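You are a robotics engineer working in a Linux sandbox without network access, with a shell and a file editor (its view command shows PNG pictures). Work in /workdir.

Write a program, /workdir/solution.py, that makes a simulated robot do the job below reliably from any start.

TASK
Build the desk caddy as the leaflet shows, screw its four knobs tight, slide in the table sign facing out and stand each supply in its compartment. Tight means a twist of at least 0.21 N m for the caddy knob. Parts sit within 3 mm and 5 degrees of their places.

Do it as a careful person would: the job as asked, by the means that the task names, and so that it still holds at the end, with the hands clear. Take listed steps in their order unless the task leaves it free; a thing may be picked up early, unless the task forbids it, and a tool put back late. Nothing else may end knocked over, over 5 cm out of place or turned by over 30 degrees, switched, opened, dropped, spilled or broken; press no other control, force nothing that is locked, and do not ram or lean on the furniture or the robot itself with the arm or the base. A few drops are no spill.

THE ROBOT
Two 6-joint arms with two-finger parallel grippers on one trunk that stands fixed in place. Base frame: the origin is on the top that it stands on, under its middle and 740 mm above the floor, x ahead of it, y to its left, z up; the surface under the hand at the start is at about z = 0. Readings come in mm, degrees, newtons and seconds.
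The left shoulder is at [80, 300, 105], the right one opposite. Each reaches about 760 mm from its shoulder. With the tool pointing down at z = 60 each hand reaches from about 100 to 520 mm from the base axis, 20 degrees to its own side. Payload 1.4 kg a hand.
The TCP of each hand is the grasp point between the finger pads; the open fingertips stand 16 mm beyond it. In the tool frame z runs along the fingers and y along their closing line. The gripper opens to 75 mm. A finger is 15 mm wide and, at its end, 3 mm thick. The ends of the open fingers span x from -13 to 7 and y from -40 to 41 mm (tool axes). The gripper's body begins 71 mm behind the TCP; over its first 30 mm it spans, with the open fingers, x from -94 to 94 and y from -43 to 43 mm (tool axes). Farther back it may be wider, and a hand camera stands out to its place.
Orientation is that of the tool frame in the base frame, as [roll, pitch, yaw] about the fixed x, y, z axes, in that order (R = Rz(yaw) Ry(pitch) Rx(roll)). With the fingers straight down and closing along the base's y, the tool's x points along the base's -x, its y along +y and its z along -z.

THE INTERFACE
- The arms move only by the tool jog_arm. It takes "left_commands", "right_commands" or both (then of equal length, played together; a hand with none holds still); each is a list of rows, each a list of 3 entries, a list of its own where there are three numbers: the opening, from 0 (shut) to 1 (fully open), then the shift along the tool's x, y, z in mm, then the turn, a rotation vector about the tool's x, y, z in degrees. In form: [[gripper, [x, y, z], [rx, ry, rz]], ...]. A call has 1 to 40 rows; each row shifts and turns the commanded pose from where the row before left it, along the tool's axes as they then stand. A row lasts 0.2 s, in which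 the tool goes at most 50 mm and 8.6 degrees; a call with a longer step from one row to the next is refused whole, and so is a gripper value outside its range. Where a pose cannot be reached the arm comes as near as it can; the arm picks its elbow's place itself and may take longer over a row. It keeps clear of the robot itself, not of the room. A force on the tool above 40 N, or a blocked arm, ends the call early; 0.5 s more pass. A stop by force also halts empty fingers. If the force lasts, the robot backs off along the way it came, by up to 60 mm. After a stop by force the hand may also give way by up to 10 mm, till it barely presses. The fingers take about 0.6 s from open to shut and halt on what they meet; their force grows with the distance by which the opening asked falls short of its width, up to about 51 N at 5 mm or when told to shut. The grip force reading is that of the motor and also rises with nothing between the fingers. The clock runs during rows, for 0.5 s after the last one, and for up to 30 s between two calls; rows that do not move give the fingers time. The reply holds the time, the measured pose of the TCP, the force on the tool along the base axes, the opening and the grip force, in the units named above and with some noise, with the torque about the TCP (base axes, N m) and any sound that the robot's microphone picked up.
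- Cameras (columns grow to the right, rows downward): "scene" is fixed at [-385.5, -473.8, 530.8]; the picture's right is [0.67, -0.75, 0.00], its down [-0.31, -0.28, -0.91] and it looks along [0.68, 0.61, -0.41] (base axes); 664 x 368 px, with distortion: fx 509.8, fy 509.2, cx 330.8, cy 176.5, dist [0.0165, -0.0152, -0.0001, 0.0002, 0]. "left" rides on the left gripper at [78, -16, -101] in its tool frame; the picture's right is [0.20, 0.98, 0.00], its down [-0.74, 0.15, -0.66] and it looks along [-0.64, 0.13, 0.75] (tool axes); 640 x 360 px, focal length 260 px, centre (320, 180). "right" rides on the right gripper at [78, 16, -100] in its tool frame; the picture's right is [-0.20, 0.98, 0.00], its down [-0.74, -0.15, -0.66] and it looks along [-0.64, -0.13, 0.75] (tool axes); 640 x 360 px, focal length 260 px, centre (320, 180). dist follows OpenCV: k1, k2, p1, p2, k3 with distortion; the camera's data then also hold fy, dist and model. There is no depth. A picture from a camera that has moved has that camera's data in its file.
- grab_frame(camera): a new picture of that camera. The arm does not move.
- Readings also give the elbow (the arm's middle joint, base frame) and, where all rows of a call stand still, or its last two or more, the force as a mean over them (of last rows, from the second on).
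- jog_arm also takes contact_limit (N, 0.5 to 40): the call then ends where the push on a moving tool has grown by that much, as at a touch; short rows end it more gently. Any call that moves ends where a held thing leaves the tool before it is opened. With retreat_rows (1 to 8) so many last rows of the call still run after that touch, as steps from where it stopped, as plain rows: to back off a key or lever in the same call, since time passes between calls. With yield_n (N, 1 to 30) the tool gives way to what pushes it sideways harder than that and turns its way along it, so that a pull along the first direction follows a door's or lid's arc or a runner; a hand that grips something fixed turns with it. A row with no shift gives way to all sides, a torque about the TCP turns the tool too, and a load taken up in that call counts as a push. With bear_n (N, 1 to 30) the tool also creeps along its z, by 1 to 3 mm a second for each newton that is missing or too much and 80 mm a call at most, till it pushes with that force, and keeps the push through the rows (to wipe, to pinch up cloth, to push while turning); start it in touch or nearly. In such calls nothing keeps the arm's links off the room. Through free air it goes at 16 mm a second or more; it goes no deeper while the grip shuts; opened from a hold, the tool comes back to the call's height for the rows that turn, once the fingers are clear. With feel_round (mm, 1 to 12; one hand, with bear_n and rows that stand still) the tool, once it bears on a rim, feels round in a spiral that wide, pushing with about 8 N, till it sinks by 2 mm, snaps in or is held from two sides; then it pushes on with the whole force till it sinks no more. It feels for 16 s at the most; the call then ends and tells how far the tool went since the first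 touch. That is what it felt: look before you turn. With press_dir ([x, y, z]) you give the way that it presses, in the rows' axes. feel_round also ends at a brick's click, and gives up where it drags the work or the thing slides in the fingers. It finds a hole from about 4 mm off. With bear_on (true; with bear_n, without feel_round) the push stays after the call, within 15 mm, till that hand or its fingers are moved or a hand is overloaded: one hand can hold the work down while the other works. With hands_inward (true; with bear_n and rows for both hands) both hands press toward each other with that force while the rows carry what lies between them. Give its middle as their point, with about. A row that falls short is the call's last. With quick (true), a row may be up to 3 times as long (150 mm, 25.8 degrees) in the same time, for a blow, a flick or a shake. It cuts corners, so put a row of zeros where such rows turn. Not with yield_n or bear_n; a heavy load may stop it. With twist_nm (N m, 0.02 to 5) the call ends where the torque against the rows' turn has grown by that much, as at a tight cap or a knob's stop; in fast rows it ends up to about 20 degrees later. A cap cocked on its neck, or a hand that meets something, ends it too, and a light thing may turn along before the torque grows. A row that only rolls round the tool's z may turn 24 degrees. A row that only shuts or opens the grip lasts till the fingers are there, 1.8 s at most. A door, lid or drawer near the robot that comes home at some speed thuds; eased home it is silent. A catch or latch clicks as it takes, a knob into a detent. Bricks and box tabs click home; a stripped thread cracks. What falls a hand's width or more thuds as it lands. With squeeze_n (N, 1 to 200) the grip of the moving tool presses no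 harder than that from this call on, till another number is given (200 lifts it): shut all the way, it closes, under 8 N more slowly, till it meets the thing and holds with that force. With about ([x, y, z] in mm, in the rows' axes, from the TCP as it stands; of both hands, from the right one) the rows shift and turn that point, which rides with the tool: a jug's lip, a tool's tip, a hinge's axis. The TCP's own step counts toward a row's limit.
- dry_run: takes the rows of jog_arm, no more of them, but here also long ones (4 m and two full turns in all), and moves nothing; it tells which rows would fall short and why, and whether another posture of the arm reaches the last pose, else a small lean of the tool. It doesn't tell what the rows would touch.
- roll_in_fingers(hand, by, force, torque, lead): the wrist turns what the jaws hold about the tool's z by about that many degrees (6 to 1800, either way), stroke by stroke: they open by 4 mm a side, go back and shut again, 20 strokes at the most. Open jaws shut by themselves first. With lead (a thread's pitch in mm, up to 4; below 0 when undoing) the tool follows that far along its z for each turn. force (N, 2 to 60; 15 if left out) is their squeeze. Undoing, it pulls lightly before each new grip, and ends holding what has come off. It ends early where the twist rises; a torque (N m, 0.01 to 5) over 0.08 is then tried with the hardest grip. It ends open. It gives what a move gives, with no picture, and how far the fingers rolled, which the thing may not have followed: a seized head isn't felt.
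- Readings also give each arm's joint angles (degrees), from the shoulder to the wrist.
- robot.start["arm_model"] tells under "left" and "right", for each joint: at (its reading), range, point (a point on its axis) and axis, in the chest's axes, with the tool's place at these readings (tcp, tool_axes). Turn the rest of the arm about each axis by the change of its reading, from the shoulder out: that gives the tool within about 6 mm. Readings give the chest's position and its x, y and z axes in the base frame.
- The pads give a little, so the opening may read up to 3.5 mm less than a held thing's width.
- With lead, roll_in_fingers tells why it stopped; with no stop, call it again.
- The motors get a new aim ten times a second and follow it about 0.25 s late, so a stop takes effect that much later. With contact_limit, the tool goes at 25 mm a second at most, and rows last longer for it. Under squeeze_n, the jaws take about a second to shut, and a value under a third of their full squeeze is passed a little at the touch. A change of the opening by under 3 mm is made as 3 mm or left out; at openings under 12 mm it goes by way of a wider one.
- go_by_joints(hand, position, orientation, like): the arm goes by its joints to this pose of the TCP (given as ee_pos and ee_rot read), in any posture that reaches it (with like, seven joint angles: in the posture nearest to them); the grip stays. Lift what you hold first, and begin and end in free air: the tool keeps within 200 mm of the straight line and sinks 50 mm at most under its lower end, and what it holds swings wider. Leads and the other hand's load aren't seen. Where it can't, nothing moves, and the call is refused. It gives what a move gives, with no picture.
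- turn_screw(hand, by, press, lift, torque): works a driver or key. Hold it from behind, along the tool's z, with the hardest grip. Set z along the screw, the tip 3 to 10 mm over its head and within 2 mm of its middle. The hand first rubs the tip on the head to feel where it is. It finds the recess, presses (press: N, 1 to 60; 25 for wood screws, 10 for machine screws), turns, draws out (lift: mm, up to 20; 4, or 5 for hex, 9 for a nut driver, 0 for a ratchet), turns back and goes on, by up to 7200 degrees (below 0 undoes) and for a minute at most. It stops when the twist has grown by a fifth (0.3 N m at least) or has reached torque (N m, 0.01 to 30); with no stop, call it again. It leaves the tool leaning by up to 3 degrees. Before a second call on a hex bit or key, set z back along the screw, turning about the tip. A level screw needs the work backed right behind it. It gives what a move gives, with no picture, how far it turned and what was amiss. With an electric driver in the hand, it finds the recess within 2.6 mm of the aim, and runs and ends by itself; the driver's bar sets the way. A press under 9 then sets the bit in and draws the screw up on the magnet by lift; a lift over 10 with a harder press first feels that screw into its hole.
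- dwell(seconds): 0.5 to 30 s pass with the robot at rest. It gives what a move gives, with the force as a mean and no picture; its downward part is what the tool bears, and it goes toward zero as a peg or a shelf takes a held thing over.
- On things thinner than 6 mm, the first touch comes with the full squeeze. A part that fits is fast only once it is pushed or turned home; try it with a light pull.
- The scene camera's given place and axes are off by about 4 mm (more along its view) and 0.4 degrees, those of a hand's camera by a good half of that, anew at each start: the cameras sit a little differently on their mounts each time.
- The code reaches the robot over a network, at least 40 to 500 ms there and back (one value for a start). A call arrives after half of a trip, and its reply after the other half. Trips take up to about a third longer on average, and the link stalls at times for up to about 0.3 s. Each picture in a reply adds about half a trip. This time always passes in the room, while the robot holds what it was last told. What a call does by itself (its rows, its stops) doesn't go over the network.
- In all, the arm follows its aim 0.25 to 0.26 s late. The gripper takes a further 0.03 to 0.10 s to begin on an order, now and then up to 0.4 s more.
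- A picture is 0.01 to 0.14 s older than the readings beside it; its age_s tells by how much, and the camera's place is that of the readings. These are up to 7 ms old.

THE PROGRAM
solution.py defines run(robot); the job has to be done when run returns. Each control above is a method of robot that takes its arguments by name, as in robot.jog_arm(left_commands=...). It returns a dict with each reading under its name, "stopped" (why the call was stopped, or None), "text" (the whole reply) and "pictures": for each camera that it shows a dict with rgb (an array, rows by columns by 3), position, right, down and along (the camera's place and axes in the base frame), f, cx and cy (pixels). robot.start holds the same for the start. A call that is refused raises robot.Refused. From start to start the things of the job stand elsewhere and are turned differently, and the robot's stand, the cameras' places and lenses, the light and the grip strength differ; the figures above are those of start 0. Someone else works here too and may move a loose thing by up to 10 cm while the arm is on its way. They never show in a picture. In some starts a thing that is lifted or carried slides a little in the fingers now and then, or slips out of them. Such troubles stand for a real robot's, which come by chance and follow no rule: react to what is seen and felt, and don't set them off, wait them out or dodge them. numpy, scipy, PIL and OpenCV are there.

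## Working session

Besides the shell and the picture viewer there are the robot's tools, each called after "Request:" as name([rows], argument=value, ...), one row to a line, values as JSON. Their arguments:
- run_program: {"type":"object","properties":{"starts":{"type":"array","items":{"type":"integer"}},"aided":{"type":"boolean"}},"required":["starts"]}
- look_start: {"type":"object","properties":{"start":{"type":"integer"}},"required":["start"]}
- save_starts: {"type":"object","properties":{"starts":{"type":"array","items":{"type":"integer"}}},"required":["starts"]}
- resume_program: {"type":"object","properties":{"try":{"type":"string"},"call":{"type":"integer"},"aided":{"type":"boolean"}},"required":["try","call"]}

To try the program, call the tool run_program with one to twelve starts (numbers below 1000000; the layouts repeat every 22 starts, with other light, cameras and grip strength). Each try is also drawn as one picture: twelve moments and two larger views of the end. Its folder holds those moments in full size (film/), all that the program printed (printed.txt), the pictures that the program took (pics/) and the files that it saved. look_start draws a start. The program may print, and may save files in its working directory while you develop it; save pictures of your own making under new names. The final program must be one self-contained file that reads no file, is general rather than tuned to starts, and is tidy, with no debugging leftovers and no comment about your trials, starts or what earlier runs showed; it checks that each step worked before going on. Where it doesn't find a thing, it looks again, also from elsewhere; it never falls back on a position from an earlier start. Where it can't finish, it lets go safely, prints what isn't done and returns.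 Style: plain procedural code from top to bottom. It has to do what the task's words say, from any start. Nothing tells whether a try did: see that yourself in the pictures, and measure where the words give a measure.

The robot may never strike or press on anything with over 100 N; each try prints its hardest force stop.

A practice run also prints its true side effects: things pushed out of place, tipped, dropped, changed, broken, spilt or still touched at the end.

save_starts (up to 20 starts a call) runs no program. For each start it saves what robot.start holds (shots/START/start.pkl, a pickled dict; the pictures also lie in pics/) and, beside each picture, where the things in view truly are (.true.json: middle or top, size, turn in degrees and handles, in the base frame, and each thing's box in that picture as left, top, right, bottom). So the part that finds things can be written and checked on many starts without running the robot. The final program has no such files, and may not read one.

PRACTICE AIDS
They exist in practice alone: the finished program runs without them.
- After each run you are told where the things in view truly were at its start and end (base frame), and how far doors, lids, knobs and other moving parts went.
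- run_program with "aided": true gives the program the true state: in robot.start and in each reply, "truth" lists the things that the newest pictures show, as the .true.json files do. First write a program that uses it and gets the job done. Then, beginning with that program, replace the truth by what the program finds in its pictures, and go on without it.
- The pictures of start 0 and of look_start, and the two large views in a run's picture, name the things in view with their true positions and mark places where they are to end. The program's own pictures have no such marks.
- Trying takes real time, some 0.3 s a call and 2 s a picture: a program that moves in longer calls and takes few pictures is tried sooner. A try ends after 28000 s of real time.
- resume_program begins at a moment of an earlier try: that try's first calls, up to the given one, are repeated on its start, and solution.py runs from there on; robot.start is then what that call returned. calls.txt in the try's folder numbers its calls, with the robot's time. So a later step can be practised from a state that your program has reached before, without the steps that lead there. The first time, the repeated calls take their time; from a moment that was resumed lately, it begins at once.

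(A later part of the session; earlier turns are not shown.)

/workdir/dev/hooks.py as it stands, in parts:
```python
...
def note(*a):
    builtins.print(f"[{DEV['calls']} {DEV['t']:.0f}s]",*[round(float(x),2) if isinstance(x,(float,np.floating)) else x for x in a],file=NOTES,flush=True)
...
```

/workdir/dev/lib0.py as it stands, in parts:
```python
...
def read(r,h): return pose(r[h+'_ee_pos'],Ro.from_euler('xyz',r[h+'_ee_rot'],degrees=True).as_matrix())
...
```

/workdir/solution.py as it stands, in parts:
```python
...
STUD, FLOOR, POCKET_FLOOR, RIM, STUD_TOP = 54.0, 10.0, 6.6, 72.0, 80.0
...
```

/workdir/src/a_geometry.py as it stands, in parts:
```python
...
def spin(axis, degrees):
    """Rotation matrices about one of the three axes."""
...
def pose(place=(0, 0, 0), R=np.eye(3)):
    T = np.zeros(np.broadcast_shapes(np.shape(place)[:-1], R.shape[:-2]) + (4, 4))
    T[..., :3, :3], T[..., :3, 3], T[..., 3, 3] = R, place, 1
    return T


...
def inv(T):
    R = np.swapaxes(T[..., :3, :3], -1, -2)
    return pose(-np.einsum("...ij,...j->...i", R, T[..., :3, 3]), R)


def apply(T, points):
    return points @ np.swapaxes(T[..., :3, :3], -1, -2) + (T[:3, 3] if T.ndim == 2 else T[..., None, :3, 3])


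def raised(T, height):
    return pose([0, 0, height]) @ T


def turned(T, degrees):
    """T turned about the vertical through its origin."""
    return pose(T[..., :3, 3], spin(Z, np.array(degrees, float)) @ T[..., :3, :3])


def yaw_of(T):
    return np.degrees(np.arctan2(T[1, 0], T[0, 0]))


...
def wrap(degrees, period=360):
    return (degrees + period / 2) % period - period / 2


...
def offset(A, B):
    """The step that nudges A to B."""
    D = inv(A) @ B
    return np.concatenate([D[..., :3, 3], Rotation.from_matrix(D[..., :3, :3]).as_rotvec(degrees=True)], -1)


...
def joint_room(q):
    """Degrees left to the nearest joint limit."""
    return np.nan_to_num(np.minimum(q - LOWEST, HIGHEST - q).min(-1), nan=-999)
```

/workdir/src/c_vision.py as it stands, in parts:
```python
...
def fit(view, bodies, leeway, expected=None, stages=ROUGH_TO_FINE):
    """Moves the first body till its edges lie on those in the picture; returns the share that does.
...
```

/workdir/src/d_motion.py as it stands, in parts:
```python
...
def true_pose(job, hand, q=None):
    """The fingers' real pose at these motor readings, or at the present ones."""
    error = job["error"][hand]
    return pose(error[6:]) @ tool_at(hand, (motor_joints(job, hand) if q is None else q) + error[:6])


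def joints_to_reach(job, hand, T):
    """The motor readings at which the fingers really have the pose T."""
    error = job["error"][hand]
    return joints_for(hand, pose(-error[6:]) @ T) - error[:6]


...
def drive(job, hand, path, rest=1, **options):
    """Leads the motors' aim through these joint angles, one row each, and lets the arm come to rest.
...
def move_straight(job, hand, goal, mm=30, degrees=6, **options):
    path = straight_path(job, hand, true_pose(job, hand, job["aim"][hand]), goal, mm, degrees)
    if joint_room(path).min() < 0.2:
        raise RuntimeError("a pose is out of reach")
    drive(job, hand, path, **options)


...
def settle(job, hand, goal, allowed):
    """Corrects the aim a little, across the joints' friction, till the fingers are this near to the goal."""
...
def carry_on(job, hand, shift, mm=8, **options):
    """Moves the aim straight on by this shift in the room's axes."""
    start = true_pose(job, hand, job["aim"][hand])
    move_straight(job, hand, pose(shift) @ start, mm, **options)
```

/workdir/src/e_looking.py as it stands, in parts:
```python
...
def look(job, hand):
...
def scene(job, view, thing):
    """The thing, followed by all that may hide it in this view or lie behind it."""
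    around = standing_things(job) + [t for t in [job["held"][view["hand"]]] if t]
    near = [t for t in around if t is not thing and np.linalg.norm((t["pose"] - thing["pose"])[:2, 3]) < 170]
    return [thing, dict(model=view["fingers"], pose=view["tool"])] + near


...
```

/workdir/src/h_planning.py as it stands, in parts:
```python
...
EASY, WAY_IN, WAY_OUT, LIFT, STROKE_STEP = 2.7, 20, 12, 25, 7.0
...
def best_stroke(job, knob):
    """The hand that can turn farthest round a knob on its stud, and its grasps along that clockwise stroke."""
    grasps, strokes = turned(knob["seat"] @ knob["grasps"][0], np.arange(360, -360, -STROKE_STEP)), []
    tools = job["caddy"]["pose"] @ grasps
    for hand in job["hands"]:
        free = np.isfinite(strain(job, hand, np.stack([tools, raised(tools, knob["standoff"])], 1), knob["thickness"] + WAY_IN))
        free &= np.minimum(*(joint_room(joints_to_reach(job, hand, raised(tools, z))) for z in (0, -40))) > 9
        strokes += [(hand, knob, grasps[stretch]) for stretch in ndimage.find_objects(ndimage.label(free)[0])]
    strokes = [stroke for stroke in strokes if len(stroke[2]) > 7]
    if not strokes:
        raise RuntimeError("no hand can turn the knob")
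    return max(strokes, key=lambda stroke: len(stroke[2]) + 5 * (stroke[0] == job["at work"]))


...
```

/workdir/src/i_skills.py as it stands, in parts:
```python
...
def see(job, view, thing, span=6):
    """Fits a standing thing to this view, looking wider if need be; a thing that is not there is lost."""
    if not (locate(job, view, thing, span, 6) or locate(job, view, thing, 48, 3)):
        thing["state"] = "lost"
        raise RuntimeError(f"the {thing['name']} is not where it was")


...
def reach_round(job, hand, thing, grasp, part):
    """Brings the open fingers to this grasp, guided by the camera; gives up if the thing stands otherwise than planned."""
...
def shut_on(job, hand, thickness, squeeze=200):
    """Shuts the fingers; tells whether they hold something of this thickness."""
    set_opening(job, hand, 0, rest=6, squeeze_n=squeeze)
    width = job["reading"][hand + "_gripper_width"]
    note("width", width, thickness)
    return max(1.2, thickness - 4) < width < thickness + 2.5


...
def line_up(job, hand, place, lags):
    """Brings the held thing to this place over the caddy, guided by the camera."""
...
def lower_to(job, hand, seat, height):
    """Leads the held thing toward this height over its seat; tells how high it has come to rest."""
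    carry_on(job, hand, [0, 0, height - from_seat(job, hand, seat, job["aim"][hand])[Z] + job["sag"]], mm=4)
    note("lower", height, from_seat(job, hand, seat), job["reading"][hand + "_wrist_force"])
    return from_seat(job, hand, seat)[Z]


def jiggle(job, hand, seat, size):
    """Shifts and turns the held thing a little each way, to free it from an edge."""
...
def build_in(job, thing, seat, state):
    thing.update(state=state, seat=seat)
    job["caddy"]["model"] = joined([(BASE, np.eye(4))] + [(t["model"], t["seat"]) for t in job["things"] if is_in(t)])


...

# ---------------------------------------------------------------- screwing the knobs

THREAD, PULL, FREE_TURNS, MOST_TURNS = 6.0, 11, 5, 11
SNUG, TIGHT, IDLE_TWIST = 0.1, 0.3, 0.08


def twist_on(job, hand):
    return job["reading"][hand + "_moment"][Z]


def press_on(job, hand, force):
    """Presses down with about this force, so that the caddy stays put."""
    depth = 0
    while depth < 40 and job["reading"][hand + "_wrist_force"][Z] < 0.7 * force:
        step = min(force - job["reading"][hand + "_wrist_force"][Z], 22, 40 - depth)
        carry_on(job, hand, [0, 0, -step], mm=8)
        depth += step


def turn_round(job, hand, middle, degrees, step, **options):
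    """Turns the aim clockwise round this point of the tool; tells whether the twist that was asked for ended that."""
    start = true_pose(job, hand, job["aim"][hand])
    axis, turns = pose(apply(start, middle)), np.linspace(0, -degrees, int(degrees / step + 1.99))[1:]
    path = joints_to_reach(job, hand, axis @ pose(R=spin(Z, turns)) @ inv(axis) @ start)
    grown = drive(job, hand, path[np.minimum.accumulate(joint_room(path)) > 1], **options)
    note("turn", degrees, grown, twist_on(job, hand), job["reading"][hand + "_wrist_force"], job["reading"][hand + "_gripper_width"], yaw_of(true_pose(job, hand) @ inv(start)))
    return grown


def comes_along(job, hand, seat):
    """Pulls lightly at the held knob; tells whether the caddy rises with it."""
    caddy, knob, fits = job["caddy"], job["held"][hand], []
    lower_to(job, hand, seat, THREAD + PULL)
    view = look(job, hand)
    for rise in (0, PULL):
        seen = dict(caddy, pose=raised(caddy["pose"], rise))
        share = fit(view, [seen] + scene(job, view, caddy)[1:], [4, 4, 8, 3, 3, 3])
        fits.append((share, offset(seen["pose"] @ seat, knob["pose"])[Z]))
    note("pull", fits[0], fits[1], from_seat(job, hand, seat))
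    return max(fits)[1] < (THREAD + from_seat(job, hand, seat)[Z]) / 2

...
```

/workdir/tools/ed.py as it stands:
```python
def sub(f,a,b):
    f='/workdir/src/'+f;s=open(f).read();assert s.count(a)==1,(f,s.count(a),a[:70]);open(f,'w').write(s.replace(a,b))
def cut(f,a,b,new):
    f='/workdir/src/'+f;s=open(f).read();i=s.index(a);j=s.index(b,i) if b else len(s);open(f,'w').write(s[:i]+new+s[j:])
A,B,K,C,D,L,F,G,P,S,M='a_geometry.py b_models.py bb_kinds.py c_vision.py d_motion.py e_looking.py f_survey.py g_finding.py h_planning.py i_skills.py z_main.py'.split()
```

View /workdir/v/v2.png

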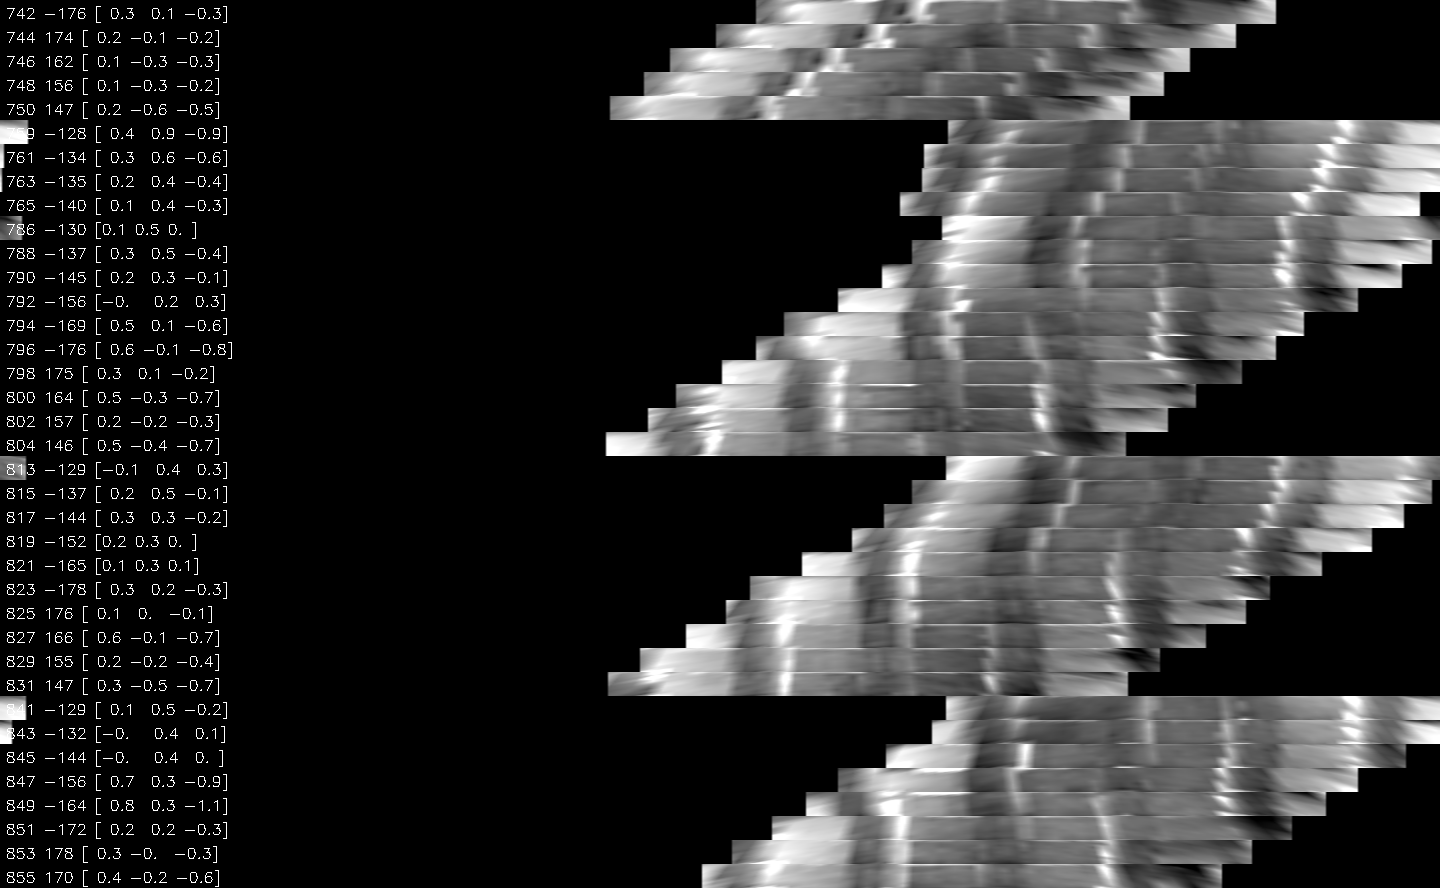

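```bash
cd /workdir && python3 - <<'E'
s=open('/workdir/src/i_skills.py').read()
i=s.index('# ---------------------------------------------------------------- screwing the knobs')
s=s[:i]+'''# ---------------------------------------------------------------- screwing the knobs

THREAD, PULL, FREE_TURNS, MOST_TURNS = 6.0, 11, 5.6, 9
SNUG, TIGHT, IDLE_TWIST = 0.12, 0.33, 0.08
AT_KNOB = [2.2, 2.2, 1.5, 2, 2, 4]


def twist_on(job, hand):
    return job["reading"][hand + "_moment"][Z]


def press_on(job, hand, force):
    """Presses down with about this force: enough to keep the caddy put, too little to slide the fingers down the knob."""
    for _ in range(3):
        missing = force - job["reading"][hand + "_wrist_force"][Z]
        if missing > 2.5:
            carry_on(job, hand, [0, 0, -min(missing, 12)], mm=8)


def turn_round(job, hand, middle, degrees, step, sink=0, **options):
    """Turns the aim clockwise round this point of the tool; tells whether the twist that was asked for ended that."""
    start = raised(true_pose(job, hand, job["aim"][hand]), -sink)
    axis, turns = pose(apply(start, middle)), np.linspace(0, -degrees, int(degrees / step + 1.99))[0 if sink else 1:]
    path = joints_to_reach(job, hand, axis @ pose(R=spin(Z, turns)) @ inv(axis) @ start)
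    grown = drive(job, hand, path[np.minimum.accumulate(joint_room(path)) > 1], **options)
    note("turn", degrees, grown, twist_on(job, hand), job["reading"][hand + "_wrist_force"], job["reading"][hand + "_gripper_width"], (inv(job["caddy"]["pose"]) @ true_pose(job, hand))[Z, 3] - RIM - 0.6)
    return grown


def comes_along(job, hand, seat):
    """Pulls lightly at the held knob; tells whether the caddy rises with it."""
    caddy, knob, fits = job["caddy"], job["held"][hand], []
    lower_to(job, hand, seat, THREAD + PULL)
    view = look(job, hand)
    for rise in (0, PULL / 2):
        seen = dict(caddy, pose=raised(caddy["pose"], rise))
        share = fit(view, [seen] + scene(job, view, caddy)[1:], [4, 4, 8, 3, 3, 3])
        fits.append((share, offset(seen["pose"] @ seat, knob["pose"])[Z]))
    note("pull", np.array(fits).ravel())
    return max(fits)[1] < THREAD + 0.4 * PULL


def start_thread(job, hand, seat):
    """Sets the knob on its stud, gives it a first turn and tries whether the thread has caught."""
    knob = job["held"][hand]
    line_up(job, hand, raised(seat, knob["entry"] + 4), [])
    lower_to(job, hand, seat, THREAD - 4)
    jiggle(job, hand, seat, 3)
    turn_round(job, hand, knob["grip"][:3, 3], -knob["swing"][-1], STROKE_STEP)
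    if not comes_along(job, hand, seat):
        raise RuntimeError("the knob's thread has not caught")
    lower_to(job, hand, seat, THREAD - 1)
    knob.update(turned=-knob["swing"][-1], idle=[IDLE_TWIST], pulls=0)


def pull_tight(job, hand, knob):
    """Turns a snug knob on in small steps; returns the highest twist beyond that of idle turning."""
    twists, idle = [], max(IDLE_TWIST, np.median(knob["idle"]))
    press_on(job, hand, min(13 + 2 * knob["pulls"], 18))
    while len(twists) < 12 and max(twists, default=0) < TIGHT:
        turn_round(job, hand, np.zeros(3), 3.5, 1.8)
        twists.append(twist_on(job, hand) - idle)
    note("PULLED", np.array(twists), idle)
    knob["pulls"] += max(twists) > SNUG
    return max(twists)


def tighten(job, hand, knob, grasps):
    """Turns a knob through these grasps, stroke by stroke, till it is snug, and then pulls it tight."""
    caddy, stroke, snug = job["caddy"], STROKE_STEP * (len(grasps) - 1), knob["pulls"] > 0
    if not reach_round(job, hand, caddy, grasps[0], knob):
        return
    while knob["turned"] < MOST_TURNS * 360:
        settle(job, hand, caddy["pose"] @ grasps[0], AT_KNOB)
        if not shut_on(job, hand, knob["thickness"]):
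            build_in(job, knob, None, "lost")
            raise RuntimeError("the knob is not on its stud")
        start, twist = true_pose(job, hand, job["aim"][hand]), 0
        if snug:
            twist = pull_tight(job, hand, knob)
            snug = twist > SNUG
        elif knob["turned"] + stroke < FREE_TURNS * 360:
            snug = turn_round(job, hand, np.zeros(3), stroke, 3 * STROKE_STEP, 7, quick=True, twist_nm=2 * SNUG)
            knob["idle"].append(twist_on(job, hand))
        else:
            press_on(job, hand, 11)
            snug = turn_round(job, hand, np.zeros(3), stroke, STROKE_STEP, twist_nm=SNUG)
        angle = wrap(yaw_of(start @ inv(true_pose(job, hand))) - 150) + 150
        knob["turned"] += max(30, angle)
        move_straight(job, hand, turned(start, -angle), 12, 8, rest=0)
        job["opening"][hand] = knob["thickness"] + WAY_IN + 8
        if twist > max(TIGHT - 0.03 * max(knob["pulls"] - 2, 0), 0.26):
            knob["state"] = "built"
            drive(job, hand, [], rest=3)
            return carry_on(job, hand, [0, 0, 45], mm=12)
        back = np.r_[[angle] * 3, np.linspace(angle, 0, int(abs(angle) / 22) + 2)]
        drive(job, hand, joints_to_reach(job, hand, raised(turned(start, -back), 1)), quick=True)
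        see(job, look(job, hand), caddy, 12)
    raise RuntimeError("the knob does not come tight")
'''
open('/workdir/src/i_skills.py','w').write(s)
exec(open('/workdir/tools/ed.py').read())
sub(P,'turned(knob["seat"] @ knob["grasps"][0], np.arange','turned(raised(knob["seat"] @ knob["grasps"][0], 1), np.arange')
E
cat src/g_finding.py src/f_survey.py; grep -n "^def turned" -A8 src/a_geometry.py
```

```text
def table_share(views, points):
    """For each point, how much of the sight of it goes through to the bare table."""
    sight, table = np.zeros((2, len(points)))
    for view in views:
        weight = clear_sight(view, points)
        weight = weight ** 2 * (weight > 0.04)
        sight, table = sight + weight, table + weight * view["like"][TABLE][nearest_pixels(view, points)]
    return table / (sight + 1e-9)


def map_room(job, views):
    """Notes where the leaflets and the walls begin, and where the table is covered by something unknown."""
    for view in views:
        note_cover(job, view)
    places = table_places(10)
    x, y = places[:, 0, X], places[0, :, Y]
    bare = table_share(views, places.reshape(-1, 3)).reshape(len(x), len(y)) > 0.15
    covered = ~ndimage.binary_opening(bare, np.ones((3, 3))) & (x > NEAREST_LEAFLET)[:, None]
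    far = np.where(ndimage.binary_opening(covered, np.ones((7, 9))), x[:, None], x[-1]).min(0) - 5
    job["far edge"], job["back wall"] = (y, ndimage.minimum_filter1d(far, 5)), np.percentile(far, 85)
    lanes = y[bare[x < NEAREST_LEAFLET].mean(0) > 0.25]
    job["side edges"] = (lanes.min(initial=-NEAREST_WALL), lanes.max(initial=NEAREST_WALL))
    job["clutter"] = KDTree(places[~bare][is_vacant(job, places[~bare], 25), :2])


def note_cover(job, view):
    """Notes for each pixel how far off the nearest known thing is that covers it."""
    view["cover"] = np.full(view["rgb"].shape[:2], 1e4, np.float32)
    middles = [(apply(inv(view["camera"]) @ t["pose"], t["model"]["points"].mean(0)), t) for t in standing_things(job)]
    for middle, thing in sorted(middles, key=lambda m: -m[0][Z]):
        if middle[Z] > 80:
            outline = project(view, apply(thing["pose"], thing["model"]["points"])).astype(np.int32)
            cv2.fillConvexPoly(view["cover"], cv2.convexHull(outline), float(middle[Z]))


def clear_sight(view, points):
    """How well the view shows each point, where no known thing is in the way."""
    depth = apply(inv(view["camera"]), points)[..., Z]
    return sight_of(view["camera"], view["free"], points) * (depth < view["cover"][nearest_pixels(view, points)])


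def agreement(views, poses, marks, colours):
    """For each pose, how well the views agree that these marks have one of these colours."""
    points = apply(poses, np.array(marks, float))
    sight, match = np.full(points.shape[:2], 0.1), np.zeros(points.shape[:2])
    for view in views:
        near = np.flatnonzero(sight_of(view["camera"], view["free"], points[:, 0]) > 0.06)
        weight = clear_sight(view, points[near].reshape(-1, 3)).reshape(-1, len(marks))
        image = np.max([widened(view, colour, 4) for colour in colours], 0)
        sight[near] += weight
        match[near] += weight * image[nearest_pixels(view, points[near])].T
    return (match / sight).mean(1)


def is_vacant(job, places, margin=8):
    """Which of these places on the table are not taken by anything known."""
    spots = places[:, None] * [1, 1, 0] + [0, 0, 8]
    return np.min([gap_to_room(job, spots, 0)] + [gap_to_thing(t, spots, margin) for t in standing_things(job)], 0) > 0


def solitude(job, places):
    """Less than 1 for places within something large and unknown."""
    return 1 - 0.5 * ramp(job["clutter"].query_ball_point(places[:, :2], 60, return_length=True), 20, 50)


def likely_poses(job, views, thing):
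    """Where the thing may be, the best first: its colours are there and not round about."""
    marks, colours, (reach, _, top) = thing["marks"], thing["colours"], thing["model"]["bounds"][1]
    places = table_places(6).reshape(-1, 3)
    places = places[is_vacant(job, places)]
    first = agreement(views, pose(places) @ thing["rest"], marks[(marks[:, :2] == 0).all(1)], colours)
    first -= agreement(views, pose(places + [0, 0, top + 15]), [(0, 0, 0)], colours) / 2
    places = places[np.argsort(-first * solitude(job, places))[:max(1, min(700, (first > 0.2).sum()))]]
    poses = (pose(places)[:, None] @ turned(thing["rest"], range(0, 360, 10) if has_heading(thing) else [0])).reshape(-1, 4, 4)
    about = [*(spin(Z, np.arange(0, 360.0, 90)) @ [reach + 14, 0, 0.7 * top]), (0, 0, top + 14)]
    scores = (agreement(views, poses, marks, colours) - agreement(views, poses, about, colours)) * solitude(job, poses[:, :3, 3])
    if thing["rack"]:
        scores *= ramp(agreement(views, poses, RACK_MARKS, [BROWN]), -0.1, 0.5)
    found = []
    while len(found) < 5 + thing["count"] and scores.max() > 0.15:
        found.append(poses[scores.argmax()])
        note("likely", thing["name"], scores.max(), found[-1][:2, 3], yaw_of(found[-1]))
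        scores[np.linalg.norm((poses - found[-1])[:, :2, 3], axis=1) < 35] = 0
    return found


def confirm(job, views, thing):
    """Fits the thing to the views that show its supposed place best; tells how well they bear it out."""
    corners, marks = apply(thing["pose"], np.array(thing["model"]["bounds"])), apply(thing["pose"], thing["marks"])
    sights = np.array([sight_of(v["camera"], v["free"], corners).min() * (clear_sight(v, marks) > 0).mean() for v in views])
    places, matches = [], []
    for n in np.argsort(-sights)[:min(6, (sights > 0.06).sum())]:
        matches.append(locate(job, views[n], thing, 12))
        if matches[-1]:
            places.append(thing["pose"][:3, 3].copy())
            thing["pose"] = levelled(pose(np.median(places, 0), thing["pose"][:3, :3]), thing["rest"])
    note("confirm", thing["name"], thing["pose"][:2, 3], np.array(matches))
    return sum(sorted(matches)[-3:]) / np.clip(len(matches), 1.3, 3)


def find(job, views, kind):
    """Looks in the views for the lost things of this kind."""
    for rest in kind["rests"]:
        lost, candidates = [t for t in lost_things(job) if t["name"] == kind["name"]], []
        for view in views if lost else []:
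            note_cover(job, view)
        for guess in likely_poses(job, views, dict(lost[0], rest=rest)) if lost else []:
            seen = dict(lost[0], rest=rest, pose=guess, signs=0 * lost[0]["signs"], state="loose")
            candidates.append((confirm(job, views, seen), seen))
        for match, seen in sorted(candidates, key=lambda c: -c[0]):
            if lost and match > 0.45 and is_vacant(job, seen["pose"][None, :3, 3])[0]:
                lost.pop(0).update(seen)
                job["racks"] += [rack_of(seen)] * seen["rack"]
                note("found", seen["name"], match, seen["pose"][:3, 3], yaw_of(seen["pose"]), seen["signs"])


def lost_things(job):
    return [t for t in job["things"] if t["state"] == "lost"]


def find_caddy(job, views):
    """Looks in the views for the caddy near where it was."""
    seen = [dict(job["caddy"]) for _ in views]
    matches = [locate(job, view, caddy, 112) for view, caddy in zip(views, seen)]
    if max(matches, default=0) > 0.4:
        job["caddy"].update(seen[np.argmax(matches)], state="loose")


def look_round(job, places, count, earlier=()):
    """Takes up to count pictures of these places with each hand that is near them."""
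    views = []
    for hand in job["hands"]:
        near = places[np.linalg.norm(places - arm_root(hand), axis=1) < 660]
        if len(near) > len(places) / 5:
            views += look_over(job, hand, near[::1 + len(near) // 400], count, [*earlier, *views])
    return views


def survey(job):
    """Maps the table and finds the things on it, with closer looks at all that is not bare table."""
    views = get_bearings(job)
    map_room(job, views)
    for _ in range(3):
        views += look_round(job, np.pad(job["clutter"].data, ((0, 0), (0, 1))), 4, views)
        for kind in KINDS:
            find(job, views, kind)
        map_room(job, views)
        if not lost_things(job):
            break
    job["floor"] = OVER_CLUTTER


def search(job, thing):
    """Looks for a lost thing, first round where it was last seen and then farther off."""
    job["floor"], views, places = OVER_EVERYTHING, [], table_places(25).reshape(-1, 3)
    for hand in [hand for hand in job["hands"] if not job["held"][hand]]:
        job["opening"][hand] = 0
    for radius, count in ((150, 3), (300, 4), (2000, 8)):
        near = places[np.linalg.norm(places - thing.get("pose", job["caddy"]["pose"])[:3, 3], axis=1) < radius]
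        views += look_round(job, near[gap_to_room(job, near[:, None], 0) > 0], count, views)
        if thing is job["caddy"]:
            find_caddy(job, views)
        else:
            find(job, views, thing)
        if thing["state"] != "lost":
            job["floor"] = OVER_CLUTTER
            return
    raise RuntimeError(f"the {thing['name']} is nowhere to be seen")


# ---------------------------------------------------------------- finding everything on the table

def table_places(step):
    """A grid over the part of the table that the arms may reach."""
    return np.stack(np.meshgrid(np.arange(-100, 721, step), np.arange(-1000, 1061, step), [0.0], indexing="ij"), -1)[:, :, 0]


def seen_at(view, image, points):
    """The image's values where these points appear."""
    return sample(image, project(view, points.reshape(-1, 3)).reshape(-1, points.shape[-2], 2)).reshape(points.shape[:-1])


def widened(view, colour, pixels):
    return cv2.dilate(view["like"][colour].astype(np.float32), np.ones((pixels, pixels)))


def base_guesses(views):
    """Poses at which a view shows a wooden square with the four stripes round it, the best first."""
    guesses, places = [], table_places(10).reshape(-1, 3)
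    inner = np.array([(x, y, FLOOR) for x in (-40, 0, 40) for y in (-40, 0, 40)])
    stripe = np.array([(x, y, FLOOR) for x in (-22, 0, 22) for y in (-54, -63, -72)])
    for view in views:
        sight = sight_of(view["camera"], view["free"], places)
        near = np.flatnonzero((sight > 0.15) & (places[:, X] < 480))
        near = near[seen_at(view, view["like"][WOOD], places[near, None] + inner).mean(1) > 0.5] if len(near) else near
        if len(near):
            poses = (pose(places[near])[:, None] @ pose(R=spin(Z, np.arange(0, 360.0, 10))))[:800].reshape(-1, 4, 4)
            stripes = [seen_at(view, widened(view, colour, 5), apply(poses @ upright(0, 0, 0, 90 * k), stripe))
                       for k, colour in enumerate((RED, YELLOW, GREEN, BLUE))]
            scores = np.reshape(stripes, (4, -1, 3, 3)).max(3).mean((0, 2))
            scores *= seen_at(view, view["like"][WOOD], apply(poses, inner)).mean(1)
            guesses.append((scores.max() * sight[near[scores.argmax() // 36]] ** 0.2, poses[scores.argmax()], view))
    return sorted(guesses, key=lambda guess: -guess[0])


def nearest_hands(job, place):
    return sorted(job["hands"], key=lambda hand: np.linalg.norm(arm_root(hand) - place))


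def places_near(hand, radius):
    places = table_places(45).reshape(-1, 3)
    return places[(np.linalg.norm(places - arm_root(hand), axis=1) < radius) & (places[:, X] < 560)]


def get_bearings(job):
    """Looks over the table with both hands, finds the base and calibrates on it; returns the views."""
    views, sightings = [], []
    open_views = {hand: [look(job, hand)] for hand in SIDE}
    for hand in SIDE:
        park(job, hand)
        open_views[hand].append(look(job, hand))
        set_opening(job, hand, 0)
    for _ in range(3):
        for hand in SIDE:
            views += look_over(job, hand, places_near(hand, 680), 8, [v for v in views if v["hand"] == hand])
            measure_tint(job, [v for v in views + open_views[hand] if v["hand"] == hand])
            measure_mount(job, open_views[hand])
        for view in views:
            place_camera(job, view)
        for score, job["caddy"]["pose"], view in base_guesses(views)[:6]:
            note("base guess", score, job["caddy"]["pose"][:2, 3], yaw_of(job["caddy"]["pose"]))
            if sight_base(job, view, sightings, 18):
                break
        if sightings:
            break
    else:
        raise RuntimeError("the base is nowhere to be seen")
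    job["caddy"]["state"] = "loose"
    for hand in nearest_hands(job, job["caddy"]["pose"][:3, 3]):
        if not calibrate(job, hand, sightings, views):
            job["hands"].remove(hand)
    for view in views:
        place_camera(job, view)
    return [view for view in views if view["hand"] in job["hands"]]


53:def turned(T, degrees):
54-    """T turned about the vertical through its origin."""
55-    return pose(T[..., :3, 3], spin(Z, np.array(degrees, float)) @ T[..., :3, :3])
56-
57-
58-def yaw_of(T):
59-    return np.degrees(np.arctan2(T[1, 0], T[0, 0]))
60-
61-
```

```bash
cd /workdir && wc -l src/*.py && ls runs | tail -5 && cat tools/build.py && cat tools/ed.py && cat dev/m1.py
```

```text
   145 src/a_geometry.py
   104 src/b_models.py
    80 src/bb_kinds.py
   224 src/c_vision.py
   259 src/d_motion.py
   301 src/e_looking.py
    76 src/f_survey.py
   170 src/g_finding.py
   194 src/h_planning.py
   353 src/i_skills.py
    88 src/z_main.py
  1994 total
028_start15
028_start3
029_start0
030_start0
031_start0
import sys,glob,zlib,base64
# build.py [dev/exp.py [RUNDIR CALL]]  -> solution.py ; without arguments the clean final file
src=''.join(open(f).read() for f in sorted(glob.glob('/workdir/src/*.py')))
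if len(sys.argv)>1:
    src+='\n'+open('/workdir/dev/hooks.py').read()
    if len(sys.argv)>2:
        d=glob.glob(f'/workdir/runs/{sys.argv[2]}*')[0]
        src+=f"\nSTATE_CALL={sys.argv[3]}\nSTATE='{base64.b64encode(zlib.compress(open(f'{d}/ck_{sys.argv[3]}.pkl','rb').read())).decode()}'\n"
    else: src+='\nSTATE=None\n'
    src+=open(sys.argv[1]).read()
    src+='''
def run(robot):
    try: main(robot)
    except Exception: traceback.print_exc(file=__import__('sys').stdout)
    finally: finish()
'''
else:
    import re
    src=re.sub(r'(?m)^ *(note|checkpoint)\(.*\n','',src).rstrip()+'\n'
compile(src,'solution.py','exec');open('/workdir/solution.py','w').write(src);print(len(src.splitlines()),'lines')
def sub(f,a,b):
    f='/workdir/src/'+f;s=open(f).read();assert s.count(a)==1,(f,s.count(a),a[:70]);open(f,'w').write(s.replace(a,b))
def cut(f,a,b,new):
    f='/workdir/src/'+f;s=open(f).read();i=s.index(a);j=s.index(b,i) if b else len(s);open(f,'w').write(s[:i]+new+s[j:])
A,B,K,C,D,L,F,G,P,S,M='a_geometry.py b_models.py bb_kinds.py c_vision.py d_motion.py e_looking.py f_survey.py g_finding.py h_planning.py i_skills.py z_main.py'.split()
def relink(job):
    job.setdefault('play',dict.fromkeys(SIDE,np.zeros(6)))
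    for t in job['things'][1:]:
        k=[k for k in KINDS if k['name']==t['name']][0]
        t.update({a:b for a,b in k.items() if a!='signs'})
    job['caddy']['model']=joined([(BASE,np.eye(4))]+[(t['model'],t['seat']) for t in job['things'] if is_in(t)]) if any(is_in(t) for t in job['things']) else BASE
def main(robot):
    job=new_job(Spy(robot)) if STATE is None else restore(robot)
    if STATE is not None: relink(job)
    if STATE is not None or attempt(job,survey):
        for kinds in STEPS:
            if not do_step(job,kinds): break
    finish_job(job)
```

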